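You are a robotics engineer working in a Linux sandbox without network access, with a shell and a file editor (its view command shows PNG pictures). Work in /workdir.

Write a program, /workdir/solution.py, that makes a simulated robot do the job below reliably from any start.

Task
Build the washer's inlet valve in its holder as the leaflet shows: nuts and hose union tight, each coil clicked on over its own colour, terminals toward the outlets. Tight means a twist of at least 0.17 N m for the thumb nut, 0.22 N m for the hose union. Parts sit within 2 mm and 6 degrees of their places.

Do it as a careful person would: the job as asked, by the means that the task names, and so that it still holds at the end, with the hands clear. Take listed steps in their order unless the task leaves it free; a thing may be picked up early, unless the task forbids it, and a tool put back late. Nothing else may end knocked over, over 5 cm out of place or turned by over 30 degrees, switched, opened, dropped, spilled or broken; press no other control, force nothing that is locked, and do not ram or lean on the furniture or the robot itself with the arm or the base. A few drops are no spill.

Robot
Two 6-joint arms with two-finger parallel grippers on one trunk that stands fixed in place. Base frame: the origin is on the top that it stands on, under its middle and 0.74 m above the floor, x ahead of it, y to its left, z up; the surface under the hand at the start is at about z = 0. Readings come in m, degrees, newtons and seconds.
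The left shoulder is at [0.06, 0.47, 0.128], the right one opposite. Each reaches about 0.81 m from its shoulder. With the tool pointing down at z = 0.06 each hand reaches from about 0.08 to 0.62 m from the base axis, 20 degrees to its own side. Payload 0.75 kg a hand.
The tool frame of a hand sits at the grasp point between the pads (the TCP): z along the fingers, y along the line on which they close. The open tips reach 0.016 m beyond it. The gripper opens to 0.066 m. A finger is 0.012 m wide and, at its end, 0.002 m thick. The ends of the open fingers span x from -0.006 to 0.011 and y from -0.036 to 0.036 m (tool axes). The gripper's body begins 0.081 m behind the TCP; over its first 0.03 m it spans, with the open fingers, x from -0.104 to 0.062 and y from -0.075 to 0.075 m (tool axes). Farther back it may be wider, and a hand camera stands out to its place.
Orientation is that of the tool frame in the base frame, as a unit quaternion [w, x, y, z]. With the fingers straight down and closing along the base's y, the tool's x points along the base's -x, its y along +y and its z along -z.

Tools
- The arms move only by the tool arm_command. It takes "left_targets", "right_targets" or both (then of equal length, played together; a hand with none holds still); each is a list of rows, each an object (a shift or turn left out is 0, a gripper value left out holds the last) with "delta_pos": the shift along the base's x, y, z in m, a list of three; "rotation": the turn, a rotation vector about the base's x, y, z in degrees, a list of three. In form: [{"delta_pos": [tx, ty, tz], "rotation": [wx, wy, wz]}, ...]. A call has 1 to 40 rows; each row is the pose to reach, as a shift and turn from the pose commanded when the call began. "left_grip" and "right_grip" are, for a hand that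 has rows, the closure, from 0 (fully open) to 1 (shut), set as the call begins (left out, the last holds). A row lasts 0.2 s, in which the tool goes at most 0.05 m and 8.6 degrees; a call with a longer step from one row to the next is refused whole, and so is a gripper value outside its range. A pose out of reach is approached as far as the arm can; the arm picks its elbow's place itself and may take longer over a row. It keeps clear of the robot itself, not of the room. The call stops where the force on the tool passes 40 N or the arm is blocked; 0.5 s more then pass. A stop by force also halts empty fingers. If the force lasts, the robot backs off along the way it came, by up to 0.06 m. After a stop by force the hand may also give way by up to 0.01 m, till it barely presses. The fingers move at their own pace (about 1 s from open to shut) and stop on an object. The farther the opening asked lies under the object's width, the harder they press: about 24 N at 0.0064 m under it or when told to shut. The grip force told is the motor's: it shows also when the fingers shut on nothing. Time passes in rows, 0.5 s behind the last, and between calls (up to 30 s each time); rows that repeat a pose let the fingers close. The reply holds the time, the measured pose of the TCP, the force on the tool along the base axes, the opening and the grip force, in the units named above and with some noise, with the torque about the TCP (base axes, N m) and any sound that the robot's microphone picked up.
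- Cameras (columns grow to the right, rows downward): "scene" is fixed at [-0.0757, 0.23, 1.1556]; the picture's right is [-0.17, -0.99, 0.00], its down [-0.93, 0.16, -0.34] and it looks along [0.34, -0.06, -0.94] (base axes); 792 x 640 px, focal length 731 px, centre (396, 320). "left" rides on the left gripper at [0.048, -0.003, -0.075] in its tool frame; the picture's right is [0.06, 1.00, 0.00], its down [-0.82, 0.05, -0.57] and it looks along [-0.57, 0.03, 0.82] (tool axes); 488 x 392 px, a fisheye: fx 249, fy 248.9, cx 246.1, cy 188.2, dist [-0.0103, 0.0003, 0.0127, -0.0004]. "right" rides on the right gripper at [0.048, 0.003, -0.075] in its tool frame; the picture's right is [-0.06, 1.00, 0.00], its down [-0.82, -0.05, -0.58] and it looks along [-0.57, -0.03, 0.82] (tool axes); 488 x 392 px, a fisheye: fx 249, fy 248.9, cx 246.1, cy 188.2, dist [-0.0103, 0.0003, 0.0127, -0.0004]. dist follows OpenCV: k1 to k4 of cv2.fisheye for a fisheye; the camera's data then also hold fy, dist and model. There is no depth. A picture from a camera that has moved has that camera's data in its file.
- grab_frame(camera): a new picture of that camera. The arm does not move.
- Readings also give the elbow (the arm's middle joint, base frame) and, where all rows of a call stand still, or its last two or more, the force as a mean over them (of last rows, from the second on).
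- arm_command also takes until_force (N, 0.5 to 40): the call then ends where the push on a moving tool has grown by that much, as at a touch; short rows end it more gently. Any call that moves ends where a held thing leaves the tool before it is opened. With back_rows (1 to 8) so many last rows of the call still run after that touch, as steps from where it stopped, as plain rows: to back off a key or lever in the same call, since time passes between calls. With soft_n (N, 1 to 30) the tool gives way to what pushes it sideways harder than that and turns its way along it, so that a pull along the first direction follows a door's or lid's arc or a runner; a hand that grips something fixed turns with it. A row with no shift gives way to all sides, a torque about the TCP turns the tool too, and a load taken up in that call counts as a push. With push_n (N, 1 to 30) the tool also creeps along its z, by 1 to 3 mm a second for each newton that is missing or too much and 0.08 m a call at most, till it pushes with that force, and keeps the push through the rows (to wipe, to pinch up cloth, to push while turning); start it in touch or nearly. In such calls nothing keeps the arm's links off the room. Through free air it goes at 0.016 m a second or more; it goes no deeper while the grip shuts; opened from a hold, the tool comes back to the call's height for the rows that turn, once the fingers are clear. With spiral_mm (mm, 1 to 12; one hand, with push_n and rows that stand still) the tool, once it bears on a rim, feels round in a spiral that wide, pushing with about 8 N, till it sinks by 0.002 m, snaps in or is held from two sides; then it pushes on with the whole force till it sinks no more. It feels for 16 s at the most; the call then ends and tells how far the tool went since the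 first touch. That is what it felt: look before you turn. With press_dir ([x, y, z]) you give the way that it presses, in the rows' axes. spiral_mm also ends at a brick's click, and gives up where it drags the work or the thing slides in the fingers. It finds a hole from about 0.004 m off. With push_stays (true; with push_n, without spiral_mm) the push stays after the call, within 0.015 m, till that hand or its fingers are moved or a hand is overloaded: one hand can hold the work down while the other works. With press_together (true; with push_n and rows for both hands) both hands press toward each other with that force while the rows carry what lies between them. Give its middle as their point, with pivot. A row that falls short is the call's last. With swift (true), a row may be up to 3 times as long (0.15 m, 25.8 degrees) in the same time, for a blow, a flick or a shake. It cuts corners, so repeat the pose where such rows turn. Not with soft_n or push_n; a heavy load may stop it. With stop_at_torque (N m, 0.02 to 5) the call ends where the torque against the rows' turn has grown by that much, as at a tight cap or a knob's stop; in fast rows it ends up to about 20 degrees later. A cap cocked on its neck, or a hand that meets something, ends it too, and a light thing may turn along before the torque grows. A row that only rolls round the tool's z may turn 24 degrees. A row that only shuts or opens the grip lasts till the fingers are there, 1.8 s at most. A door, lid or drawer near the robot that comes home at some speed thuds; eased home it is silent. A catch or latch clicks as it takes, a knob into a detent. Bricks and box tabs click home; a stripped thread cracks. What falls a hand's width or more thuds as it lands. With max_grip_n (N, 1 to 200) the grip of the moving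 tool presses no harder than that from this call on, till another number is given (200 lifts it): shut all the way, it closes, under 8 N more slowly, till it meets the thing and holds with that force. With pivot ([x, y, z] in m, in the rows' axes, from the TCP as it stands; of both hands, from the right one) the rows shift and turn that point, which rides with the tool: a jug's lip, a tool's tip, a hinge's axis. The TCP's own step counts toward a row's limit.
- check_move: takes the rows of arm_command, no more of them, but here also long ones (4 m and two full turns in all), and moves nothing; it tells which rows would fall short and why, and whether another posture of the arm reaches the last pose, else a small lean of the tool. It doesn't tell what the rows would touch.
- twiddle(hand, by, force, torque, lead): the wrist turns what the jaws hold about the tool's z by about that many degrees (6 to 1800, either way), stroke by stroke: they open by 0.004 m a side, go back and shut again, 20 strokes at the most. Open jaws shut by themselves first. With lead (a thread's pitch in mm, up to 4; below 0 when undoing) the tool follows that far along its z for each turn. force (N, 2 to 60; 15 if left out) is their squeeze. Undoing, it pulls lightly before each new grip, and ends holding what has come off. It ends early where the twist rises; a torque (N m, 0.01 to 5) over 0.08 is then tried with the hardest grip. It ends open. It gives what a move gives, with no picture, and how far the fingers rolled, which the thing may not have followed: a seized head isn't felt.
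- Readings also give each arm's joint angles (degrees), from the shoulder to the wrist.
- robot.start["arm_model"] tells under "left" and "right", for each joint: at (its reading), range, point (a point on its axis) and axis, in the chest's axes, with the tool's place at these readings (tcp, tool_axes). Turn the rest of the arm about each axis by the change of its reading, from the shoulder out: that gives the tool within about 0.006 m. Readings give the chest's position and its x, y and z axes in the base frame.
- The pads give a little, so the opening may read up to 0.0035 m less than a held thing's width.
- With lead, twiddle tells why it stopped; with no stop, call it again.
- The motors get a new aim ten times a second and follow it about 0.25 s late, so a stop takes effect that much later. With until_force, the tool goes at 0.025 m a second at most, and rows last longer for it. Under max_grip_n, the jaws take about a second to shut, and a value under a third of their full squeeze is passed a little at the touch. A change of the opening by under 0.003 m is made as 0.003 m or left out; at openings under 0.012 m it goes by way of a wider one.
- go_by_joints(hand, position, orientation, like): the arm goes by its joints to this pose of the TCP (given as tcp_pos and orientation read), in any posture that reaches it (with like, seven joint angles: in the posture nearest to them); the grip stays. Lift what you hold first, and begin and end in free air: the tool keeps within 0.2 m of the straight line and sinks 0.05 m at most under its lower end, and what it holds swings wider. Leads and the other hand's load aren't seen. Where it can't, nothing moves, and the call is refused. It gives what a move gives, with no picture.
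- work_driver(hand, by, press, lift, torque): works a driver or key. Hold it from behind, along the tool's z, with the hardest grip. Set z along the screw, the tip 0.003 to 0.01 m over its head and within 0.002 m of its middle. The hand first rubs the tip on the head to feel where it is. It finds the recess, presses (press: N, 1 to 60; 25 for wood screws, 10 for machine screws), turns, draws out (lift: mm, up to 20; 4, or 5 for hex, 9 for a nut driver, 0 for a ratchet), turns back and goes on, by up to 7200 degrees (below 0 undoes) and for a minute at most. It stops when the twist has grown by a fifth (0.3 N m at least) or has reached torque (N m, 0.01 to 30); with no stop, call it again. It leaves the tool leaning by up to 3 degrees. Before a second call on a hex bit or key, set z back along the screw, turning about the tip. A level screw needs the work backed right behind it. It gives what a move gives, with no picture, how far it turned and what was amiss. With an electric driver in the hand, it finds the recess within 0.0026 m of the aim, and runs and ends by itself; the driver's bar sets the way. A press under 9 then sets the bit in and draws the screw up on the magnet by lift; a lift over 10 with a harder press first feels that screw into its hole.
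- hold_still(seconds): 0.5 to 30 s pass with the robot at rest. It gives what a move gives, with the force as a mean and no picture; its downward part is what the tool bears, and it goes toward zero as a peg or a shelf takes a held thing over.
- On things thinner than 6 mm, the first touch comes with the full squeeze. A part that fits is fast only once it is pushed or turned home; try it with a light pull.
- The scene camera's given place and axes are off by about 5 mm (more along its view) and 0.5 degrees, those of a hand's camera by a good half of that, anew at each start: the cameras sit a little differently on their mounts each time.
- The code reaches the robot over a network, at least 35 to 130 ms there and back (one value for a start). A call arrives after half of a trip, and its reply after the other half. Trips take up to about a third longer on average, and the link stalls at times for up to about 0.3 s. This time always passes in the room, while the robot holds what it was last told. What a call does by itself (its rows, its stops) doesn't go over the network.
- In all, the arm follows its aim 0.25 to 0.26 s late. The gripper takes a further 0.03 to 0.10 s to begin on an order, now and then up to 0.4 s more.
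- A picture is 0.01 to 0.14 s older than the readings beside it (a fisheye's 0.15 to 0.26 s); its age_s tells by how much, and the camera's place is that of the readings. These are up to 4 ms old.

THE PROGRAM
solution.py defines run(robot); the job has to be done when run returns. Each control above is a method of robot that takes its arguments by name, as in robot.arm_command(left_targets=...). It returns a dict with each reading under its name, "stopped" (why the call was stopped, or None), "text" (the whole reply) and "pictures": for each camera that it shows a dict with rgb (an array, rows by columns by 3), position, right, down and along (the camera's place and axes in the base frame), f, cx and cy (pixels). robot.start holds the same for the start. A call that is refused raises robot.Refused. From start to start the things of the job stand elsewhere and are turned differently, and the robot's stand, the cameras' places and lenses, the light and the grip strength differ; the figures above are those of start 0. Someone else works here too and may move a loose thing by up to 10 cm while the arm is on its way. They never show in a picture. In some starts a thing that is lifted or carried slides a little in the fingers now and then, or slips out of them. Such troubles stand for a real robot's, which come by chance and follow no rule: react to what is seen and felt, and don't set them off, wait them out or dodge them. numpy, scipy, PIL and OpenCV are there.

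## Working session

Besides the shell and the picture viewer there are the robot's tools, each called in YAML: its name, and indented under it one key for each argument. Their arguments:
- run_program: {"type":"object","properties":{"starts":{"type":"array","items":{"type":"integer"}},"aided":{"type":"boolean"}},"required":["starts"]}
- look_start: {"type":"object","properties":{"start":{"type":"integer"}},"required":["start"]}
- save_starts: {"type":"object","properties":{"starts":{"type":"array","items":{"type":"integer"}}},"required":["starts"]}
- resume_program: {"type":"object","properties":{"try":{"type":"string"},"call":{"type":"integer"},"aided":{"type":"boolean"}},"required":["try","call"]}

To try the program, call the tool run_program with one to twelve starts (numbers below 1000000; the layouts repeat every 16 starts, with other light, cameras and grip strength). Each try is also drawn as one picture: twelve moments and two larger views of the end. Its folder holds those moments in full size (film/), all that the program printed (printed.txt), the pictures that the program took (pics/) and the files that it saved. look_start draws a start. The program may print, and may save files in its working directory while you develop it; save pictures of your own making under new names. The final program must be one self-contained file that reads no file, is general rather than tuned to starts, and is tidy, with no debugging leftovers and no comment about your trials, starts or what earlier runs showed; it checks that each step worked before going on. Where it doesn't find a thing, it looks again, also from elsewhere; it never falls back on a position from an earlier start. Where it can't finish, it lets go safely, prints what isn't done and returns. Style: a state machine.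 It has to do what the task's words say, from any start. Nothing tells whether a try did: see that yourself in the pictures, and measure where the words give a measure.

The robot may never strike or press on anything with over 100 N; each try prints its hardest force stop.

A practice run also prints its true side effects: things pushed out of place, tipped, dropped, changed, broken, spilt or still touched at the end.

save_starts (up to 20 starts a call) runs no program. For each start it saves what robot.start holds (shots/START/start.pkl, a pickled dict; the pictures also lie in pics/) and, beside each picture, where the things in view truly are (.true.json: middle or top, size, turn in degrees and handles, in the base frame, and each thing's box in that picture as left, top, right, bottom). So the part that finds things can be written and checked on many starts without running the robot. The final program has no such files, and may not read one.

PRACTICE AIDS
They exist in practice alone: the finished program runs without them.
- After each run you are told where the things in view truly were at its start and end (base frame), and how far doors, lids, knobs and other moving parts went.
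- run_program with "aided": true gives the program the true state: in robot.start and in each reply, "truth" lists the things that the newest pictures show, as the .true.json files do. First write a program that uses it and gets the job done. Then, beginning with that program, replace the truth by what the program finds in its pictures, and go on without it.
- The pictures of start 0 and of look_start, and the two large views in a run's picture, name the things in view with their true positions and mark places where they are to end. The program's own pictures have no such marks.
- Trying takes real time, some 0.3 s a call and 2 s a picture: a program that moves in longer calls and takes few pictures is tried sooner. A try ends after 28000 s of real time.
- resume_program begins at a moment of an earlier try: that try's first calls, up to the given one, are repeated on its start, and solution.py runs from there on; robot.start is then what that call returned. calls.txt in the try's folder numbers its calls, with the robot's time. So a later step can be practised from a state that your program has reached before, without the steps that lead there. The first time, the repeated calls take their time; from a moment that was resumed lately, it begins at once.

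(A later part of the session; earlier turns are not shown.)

run_program:
  starts: [60,61,62,63,64,65,66,67]
  aided: false

```text
start 60: the program ran to its end; ended at 1874 s after 1102 calls; force stops 0; side effects: none; picture: runs/041_start60/film.png
truly, at the start (base frame, m): valve body middle [0.429, 0.364, 0.024], turned -98.0 degrees; diaphragm middle [0.182, 0.223, 0.008], turned -83.0 degrees; plunger middle [0.176, -0.117, 0.02], turned -61.0 degrees; guide tube middle [0.448, 0.195, 0.021], turned -65.0 degrees; diaphragm middle [0.255, 0.31, 0.008], turned -110.0 degrees; plunger middle [0.195, -0.151, 0.02], turned -61.0 degrees; guide tube middle [0.202, 0.277, 0.021], turned -117.0 degrees; diaphragm middle [0.273, 0.419, 0.008], turned -59.0 degrees; plunger middle [0.215, -0.186, 0.02], turned -61.0 degrees; guide tube middle [0.324, 0.428, 0.021], turned -90.0 degrees; clamp plate middle [0.5, -0.083, 0.016], turned -80.0 degrees; inlet strainer middle [0.202, 0.361, 0.014], turned -119.0 degrees; seal ring middle [0.238, -0.227, 0.025], turned -61.0 degrees; red coil middle [0.389, -0.274, 0.013], turned -72.0 degrees; yellow coil middle [0.308, -0.124, 0.013], turned -86.0 degrees; green coil middle [0.332, -0.216, 0.013], turned -103.0 degrees
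truly, at the end (base frame, m): valve body middle [0.31, 0.08, 0.036], turned -90.0 degrees; guide tube middle [0.291, 0.12, 0.052], turned -50.0 degrees; guide tube middle [0.291, 0.08, 0.052], turned -89.0 degrees; guide tube middle [0.291, 0.041, 0.052], turned -106.0 degrees; clamp plate middle [0.291, 0.08, 0.042], turned -90.0 degrees; red coil middle [0.287, 0.12, 0.057], turned -90.0 degrees; yellow coil middle [0.287, 0.08, 0.057], turned -90.0 degrees; green coil middle [0.287, 0.04, 0.057], turned -90.0 degrees; thumb nut middle [0.291, 0.16, 0.052], turned -158.0 degrees; thumb nut middle [0.291, 0.0, 0.052], turned -77.0 degrees; hose union middle [0.353, 0.08, 0.071], turned -7.0 degrees; plunger block middle [0.205, -0.173, 0.013], turned -61.0 degrees; leaflet middle [0.65, 0.348, 0.133], turned -90.0 degrees; plate rest middle [0.5, -0.083, 0.007], turned -80.0 degrees
1101 The valve is built.

start 61: the program ran to its end; ended at 2033 s after 1236 calls; force stops 0; side effects: none; picture: runs/041_start61/film.png
truly, at the start (base frame, m): valve body middle [0.423, 0.367, 0.024], turned -87.0 degrees; diaphragm middle [0.137, 0.167, 0.008], turned -81.0 degrees; plunger middle [0.171, -0.084, 0.02], turned -110.0 degrees; guide tube middle [0.314, 0.251, 0.021], turned -114.0 degrees; diaphragm middle [0.155, 0.319, 0.008], turned -65.0 degrees; plunger middle [0.157, -0.122, 0.02], turned -110.0 degrees; guide tube middle [0.312, 0.313, 0.021], turned -90.0 degrees; diaphragm middle [0.211, 0.293, 0.008], turned -90.0 degrees; plunger middle [0.143, -0.16, 0.02], turned -110.0 degrees; guide tube middle [0.314, 0.387, 0.021], turned -102.0 degrees; clamp plate middle [0.526, -0.177, 0.016], turned -87.0 degrees; inlet strainer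 middle [0.167, 0.379, 0.014], turned -99.0 degrees; seal ring middle [0.127, -0.204, 0.025], turned -110.0 degrees; red coil middle [0.342, -0.288, 0.013], turned -94.0 degrees; yellow coil middle [0.326, -0.088, 0.013], turned -113.0 degrees; green coil middle [0.295, -0.16, 0.013], turned -125.0 degrees
truly, at the end (base frame, m): valve body middle [0.309, 0.08, 0.036], turned -90.0 degrees; guide tube middle [0.29, 0.119, 0.052], turned -129.0 degrees; guide tube middle [0.29, 0.079, 0.052], turned -161.0 degrees; guide tube middle [0.29, 0.04, 0.052], turned -109.0 degrees; clamp plate middle [0.29, 0.079, 0.042], turned -90.0 degrees; red coil middle [0.286, 0.12, 0.057], turned -90.0 degrees; yellow coil middle [0.286, 0.08, 0.057], turned -90.0 degrees; green coil middle [0.286, 0.04, 0.057], turned -90.0 degrees; thumb nut middle [0.29, 0.16, 0.052], turned -30.0 degrees; thumb nut middle [0.29, 0.0, 0.052], turned -67.0 degrees; hose union middle [0.352, 0.08, 0.071], turned -41.0 degrees; plunger block middle [0.148, -0.145, 0.013], turned -109.0 degrees; plate rest middle [0.526, -0.177, 0.007], turned -87.0 degrees; leaflet middle [0.629, 0.426, 0.133], turned -89.0 degrees
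1235 The valve is built.

start 62: the program ran to its end; ended at 1868 s after 1113 calls; force stops 0; side effects: none; picture: runs/041_start62/film.png
truly, at the start (base frame, m): valve body middle [0.335, 0.385, 0.024], turned -89.0 degrees; diaphragm middle [0.115, 0.249, 0.008], turned -116.0 degrees; plunger middle [0.109, -0.09, 0.02], turned -92.0 degrees; guide tube middle [0.292, 0.236, 0.021], turned -81.0 degrees; diaphragm middle [0.087, 0.187, 0.008], turned -116.0 degrees; plunger middle [0.108, -0.13, 0.02], turned -92.0 degrees; guide tube middle [0.21, 0.297, 0.021], turned -75.0 degrees; diaphragm middle [0.142, 0.34, 0.008], turned -81.0 degrees; plunger middle [0.106, -0.17, 0.02], turned -92.0 degrees; guide tube middle [0.206, 0.394, 0.021], turned -70.0 degrees; clamp plate middle [0.471, -0.141, 0.016], turned -79.0 degrees; inlet strainer middle [0.029, 0.321, 0.014], turned -121.0 degrees; seal ring middle [0.105, -0.217, 0.025], turned -92.0 degrees; red coil middle [0.245, -0.277, 0.013], turned -69.0 degrees; yellow coil middle [0.209, -0.086, 0.013], turned -63.0 degrees; green coil middle [0.18, -0.161, 0.013], turned -109.0 degrees
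truly, at the end (base frame, m): valve body middle [0.209, 0.079, 0.036], turned -90.0 degrees; guide tube middle [0.191, 0.119, 0.052], turned -108.0 degrees; guide tube middle [0.191, 0.079, 0.052], turned -132.0 degrees; guide tube middle [0.191, 0.039, 0.052], turned -74.0 degrees; clamp plate middle [0.191, 0.079, 0.042], turned -90.0 degrees; red coil middle [0.186, 0.119, 0.057], turned -89.0 degrees; yellow coil middle [0.186, 0.079, 0.057], turned -90.0 degrees; green coil middle [0.186, 0.039, 0.057], turned -90.0 degrees; thumb nut middle [0.19, -0.001, 0.052], turned -77.0 degrees; thumb nut middle [0.19, 0.159, 0.052], turned -89.0 degrees; hose union middle [0.252, 0.079, 0.071], turned -80.0 degrees; leaflet middle [0.518, 0.422, 0.133], turned -89.0 degrees; plunger block middle [0.107, -0.157, 0.013], turned -92.0 degrees; plate rest middle [0.471, -0.141, 0.007], turned -79.0 degrees
1112 The valve is built.

start 63: the program ran to its end; ended at 2433 s after 1518 calls; force stops 0; side effects: none; picture: runs/041_start63/film.png
truly, at the start (base frame, m): valve body middle [0.433, 0.327, 0.024], turned -89.0 degrees; diaphragm middle [0.175, 0.241, 0.008], turned -53.0 degrees; plunger middle [0.135, -0.035, 0.02], turned -86.0 degrees; guide tube middle [0.319, 0.254, 0.021], turned -87.0 degrees; diaphragm middle [0.15, 0.315, 0.008], turned -74.0 degrees; plunger middle [0.138, -0.074, 0.02], turned -86.0 degrees; guide tube middle [0.31, 0.335, 0.021], turned -80.0 degrees; diaphragm middle [0.221, 0.246, 0.008], turned -92.0 degrees; plunger middle [0.14, -0.114, 0.02], turned -86.0 degrees; guide tube middle [0.206, 0.386, 0.021], turned -104.0 degrees; clamp plate middle [0.529, -0.061, 0.016], turned -66.0 degrees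; inlet strainer middle [0.311, 0.438, 0.014], turned -115.0 degrees; seal ring middle [0.143, -0.161, 0.025], turned -86.0 degrees; red coil middle [0.222, -0.204, 0.013], turned -120.0 degrees; yellow coil middle [0.269, -0.146, 0.013], turned -75.0 degrees; green coil middle [0.309, -0.081, 0.013], turned -66.0 degrees
truly, at the end (base frame, m): valve body middle [0.31, 0.081, 0.036], turned -90.0 degrees; guide tube middle [0.291, 0.12, 0.052], turned -146.0 degrees; guide tube middle [0.291, 0.08, 0.052], turned -68.0 degrees; guide tube middle [0.29, 0.041, 0.052], turned -163.0 degrees; clamp plate middle [0.29, 0.081, 0.042], turned -90.0 degrees; red coil middle [0.287, 0.121, 0.057], turned -89.0 degrees; yellow coil middle [0.287, 0.081, 0.057], turned -89.0 degrees; green coil middle [0.287, 0.041, 0.057], turned -90.0 degrees; thumb nut middle [0.291, 0.161, 0.052], turned -170.0 degrees; thumb nut middle [0.291, 0.001, 0.052], turned -132.0 degrees; hose union middle [0.353, 0.081, 0.071], turned -158.0 degrees; plunger block middle [0.14, -0.097, 0.013], turned -87.0 degrees; leaflet middle [0.627, 0.4, 0.133], turned -90.0 degrees
571 clamp plate: it does not go in
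648 clamp plate: it does not go in
707 clamp plate: it does not go in
787 clamp plate: it does not go in
860 clamp plate: it does not go in
1517 The valve is built.

start 64: the program ran to its end; ended at 1830 s after 1115 calls; force stops 0; side effects: none; picture: runs/041_start64/film.png
truly, at the start (base frame, m): valve body middle [0.435, 0.371, 0.024], turned -92.0 degrees; diaphragm middle [0.177, 0.224, 0.008], turned -85.0 degrees; plunger middle [0.188, -0.09, 0.02], turned -123.0 degrees; guide tube middle [0.41, 0.188, 0.021], turned -79.0 degrees; diaphragm middle [0.328, 0.362, 0.008], turned -112.0 degrees; plunger middle [0.166, -0.124, 0.02], turned -123.0 degrees; guide tube middle [0.328, 0.275, 0.021], turned -99.0 degrees; diaphragm middle [0.228, 0.392, 0.008], turned -93.0 degrees; plunger middle [0.144, -0.157, 0.02], turned -123.0 degrees; guide tube middle [0.329, 0.426, 0.021], turned -105.0 degrees; clamp plate middle [0.493, -0.064, 0.016], turned -100.0 degrees; inlet strainer middle [0.19, 0.314, 0.014], turned -122.0 degrees; seal ring middle [0.118, -0.196, 0.025], turned -123.0 degrees; red coil middle [0.263, -0.257, 0.013], turned -93.0 degrees; yellow coil middle [0.327, -0.078, 0.013], turned -94.0 degrees; green coil middle [0.348, -0.135, 0.013], turned -60.0 degrees
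truly, at the end (base frame, m): valve body middle [0.31, 0.081, 0.036], turned -90.0 degrees; guide tube middle [0.291, 0.12, 0.052], turned -112.0 degrees; guide tube middle [0.291, 0.08, 0.052], turned -100.0 degrees; guide tube middle [0.291, 0.041, 0.052], turned -123.0 degrees; clamp plate middle [0.291, 0.081, 0.042], turned -90.0 degrees; red coil middle [0.287, 0.121, 0.057], turned -90.0 degrees; yellow coil middle [0.287, 0.081, 0.057], turned -90.0 degrees; green coil middle [0.287, 0.041, 0.057], turned -90.0 degrees; thumb nut middle [0.291, 0.161, 0.052], turned -36.0 degrees; thumb nut middle [0.291, 0.001, 0.052], turned -58.0 degrees; hose union middle [0.353, 0.081, 0.071], turned -26.0 degrees; plunger block middle [0.152, -0.144, 0.013], turned -123.0 degrees; leaflet middle [0.625, 0.444, 0.133], turned -89.0 degrees; plate rest middle [0.493, -0.064, 0.007], turned -100.0 degrees
186 middle diaphragm: it slipped out of the fingers
1114 The valve is built.

start 65: the program ran to its end; ended at 1892 s after 1118 calls; force stops 0; side effects: none; picture: runs/041_start65/film.png
truly, at the start (base frame, m): valve body middle [0.459, 0.303, 0.024], turned -87.0 degrees; diaphragm middle [0.278, 0.252, 0.008], turned -128.0 degrees; plunger middle [0.124, -0.069, 0.02], turned -84.0 degrees; guide tube middle [0.363, 0.253, 0.021], turned -96.0 degrees; diaphragm middle [0.207, 0.215, 0.008], turned -105.0 degrees; plunger middle [0.128, -0.109, 0.02], turned -84.0 degrees; guide tube middle [0.352, 0.307, 0.021], turned -86.0 degrees; diaphragm middle [0.146, 0.367, 0.008], turned -70.0 degrees; plunger middle [0.133, -0.148, 0.02], turned -84.0 degrees; guide tube middle [0.338, 0.386, 0.021], turned -91.0 degrees; clamp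 plate middle [0.491, -0.103, 0.016], turned -88.0 degrees; inlet strainer middle [0.215, 0.439, 0.014], turned -122.0 degrees; seal ring middle [0.138, -0.195, 0.025], turned -84.0 degrees; red coil middle [0.277, -0.262, 0.013], turned -107.0 degrees; yellow coil middle [0.284, -0.09, 0.013], turned -109.0 degrees; green coil middle [0.233, -0.17, 0.013], turned -69.0 degrees
truly, at the end (base frame, m): valve body middle [0.309, 0.079, 0.036], turned -90.0 degrees; guide tube middle [0.29, 0.119, 0.052], turned -141.0 degrees; guide tube middle [0.29, 0.079, 0.052], turned -147.0 degrees; guide tube middle [0.29, 0.039, 0.052], turned -114.0 degrees; clamp plate middle [0.29, 0.079, 0.042], turned -90.0 degrees; red coil middle [0.286, 0.119, 0.057], turned -90.0 degrees; yellow coil middle [0.286, 0.079, 0.057], turned -90.0 degrees; green coil middle [0.286, 0.039, 0.057], turned -90.0 degrees; thumb nut middle [0.29, 0.159, 0.052], turned 25.0 degrees; thumb nut middle [0.29, -0.001, 0.052], turned -81.0 degrees; hose union middle [0.352, 0.079, 0.071], turned -62.0 degrees; plunger block middle [0.131, -0.132, 0.013], turned -84.0 degrees; plate rest middle [0.49, -0.103, 0.007], turned -88.0 degrees; leaflet middle [0.644, 0.444, 0.133], turned -90.0 degrees
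798 seal: the fingers did not get it
1117 The valve is built.

start 66: the program ran to its end; ended at 2290 s after 1268 calls; force stops 0; side effects: none; picture: runs/041_start66/film.png
truly, at the start (base frame, m): valve body middle [0.418, 0.372, 0.024], turned -90.0 degrees; diaphragm middle [0.19, 0.253, 0.008], turned -72.0 degrees; plunger middle [0.207, -0.112, 0.02], turned -89.0 degrees; guide tube middle [0.418, 0.191, 0.021], turned -103.0 degrees; diaphragm middle [0.299, 0.267, 0.008], turned -71.0 degrees; plunger middle [0.208, -0.152, 0.02], turned -89.0 degrees; guide tube middle [0.319, 0.318, 0.021], turned -64.0 degrees; diaphragm middle [0.159, 0.344, 0.008], turned -108.0 degrees; plunger middle [0.208, -0.192, 0.02], turned -89.0 degrees; guide tube middle [0.304, 0.388, 0.021], turned -79.0 degrees; clamp plate middle [0.573, -0.123, 0.016], turned -98.0 degrees; inlet strainer middle [0.215, 0.464, 0.014], turned -115.0 degrees; seal ring middle [0.209, -0.239, 0.025], turned -89.0 degrees; red coil middle [0.34, -0.221, 0.013], turned -84.0 degrees; yellow coil middle [0.319, -0.082, 0.013], turned -74.0 degrees; green coil middle [0.334, -0.165, 0.013], turned -100.0 degrees
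truly, at the end (base frame, m): valve body middle [0.309, 0.08, 0.036], turned -90.0 degrees; guide tube middle [0.29, 0.119, 0.052], turned -111.0 degrees; guide tube middle [0.29, 0.079, 0.052], turned -105.0 degrees; guide tube middle [0.29, 0.039, 0.052], turned -169.0 degrees; clamp plate middle [0.29, 0.079, 0.042], turned -90.0 degrees; yellow coil middle [0.0, 0.065, 0.013], turned -86.0 degrees; green coil middle [0.334, -0.165, 0.013], turned -100.0 degrees; thumb nut middle [0.289, 0.16, 0.052], turned -129.0 degrees; hose union middle [0.352, 0.08, 0.071], turned -26.0 degrees; plunger block middle [0.207, -0.176, 0.013], turned -89.0 degrees; leaflet middle [0.641, 0.401, 0.133], turned -94.0 degrees; plate rest middle [0.572, -0.123, 0.007], turned -98.0 degrees
503 clamp plate: it is not in its seat
1000 middle coil: it slipped out of the fingers
1026 middle coil: it slipped out of the fingers
1042 middle coil: the left arm was stopped: out of reach
1046 middle coil: the left arm was stopped: out of reach
1153 middle coil: not found
1263 middle coil: the right arm was stopped: out of reach
1266 Not done: middle coil, left coil, right coil

start 67: the program ran to its end; ended at 2381 s after 1325 calls; force stops 0; side effects: none; picture: runs/041_start67/film.png
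truly, at the start (base frame, m): valve body middle [0.432, 0.35, 0.024], turned -92.0 degrees; diaphragm middle [0.188, 0.238, 0.008], turned -79.0 degrees; plunger middle [0.19, -0.106, 0.02], turned -77.0 degrees; guide tube middle [0.317, 0.241, 0.021], turned -87.0 degrees; diaphragm middle [0.232, 0.244, 0.008], turned -67.0 degrees; plunger middle [0.199, -0.145, 0.02], turned -77.0 degrees; guide tube middle [0.202, 0.304, 0.021], turned -109.0 degrees; diaphragm middle [0.278, 0.387, 0.008], turned -78.0 degrees; plunger middle [0.208, -0.184, 0.02], turned -77.0 degrees; guide tube middle [0.329, 0.325, 0.021], turned -92.0 degrees; clamp plate middle [0.473, -0.246, 0.016], turned -88.0 degrees; inlet strainer middle [0.128, 0.327, 0.014], turned -54.0 degrees; seal ring middle [0.219, -0.23, 0.025], turned -77.0 degrees; red coil middle [0.326, -0.248, 0.013], turned -104.0 degrees; yellow coil middle [0.31, -0.1, 0.013], turned -114.0 degrees; green coil middle [0.318, -0.16, 0.013], turned -107.0 degrees
truly, at the end (base frame, m): valve body middle [0.31, 0.081, 0.036], turned -90.0 degrees; guide tube middle [0.291, 0.08, 0.052], turned -159.0 degrees; guide tube middle [0.291, 0.041, 0.052], turned -173.0 degrees; clamp plate middle [0.291, 0.081, 0.042], turned -90.0 degrees; red coil middle [0.287, 0.121, 0.057], turned -90.0 degrees; yellow coil middle [0.287, 0.081, 0.057], turned -89.0 degrees; green coil middle [0.287, 0.041, 0.057], turned -90.0 degrees; thumb nut middle [0.291, 0.001, 0.052], turned -92.0 degrees; thumb nut middle [0.291, 0.161, 0.052], turned 90.0 degrees; hose union middle [0.353, 0.081, 0.071], turned -7.0 degrees; plunger block middle [0.204, -0.17, 0.013], turned -77.0 degrees; plate rest middle [0.473, -0.246, 0.007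], turned -88.0 degrees; leaflet middle [0.612, 0.427, 0.133], turned -90.0 degrees
149 left diaphragm: it is no longer where it was
1009 left coil: it slipped out of the fingers
1093 right coil: it slipped out of the fingers
1117 right coil: the fingers did not get it
1132 right coil: not found
1324 The valve is built.
```

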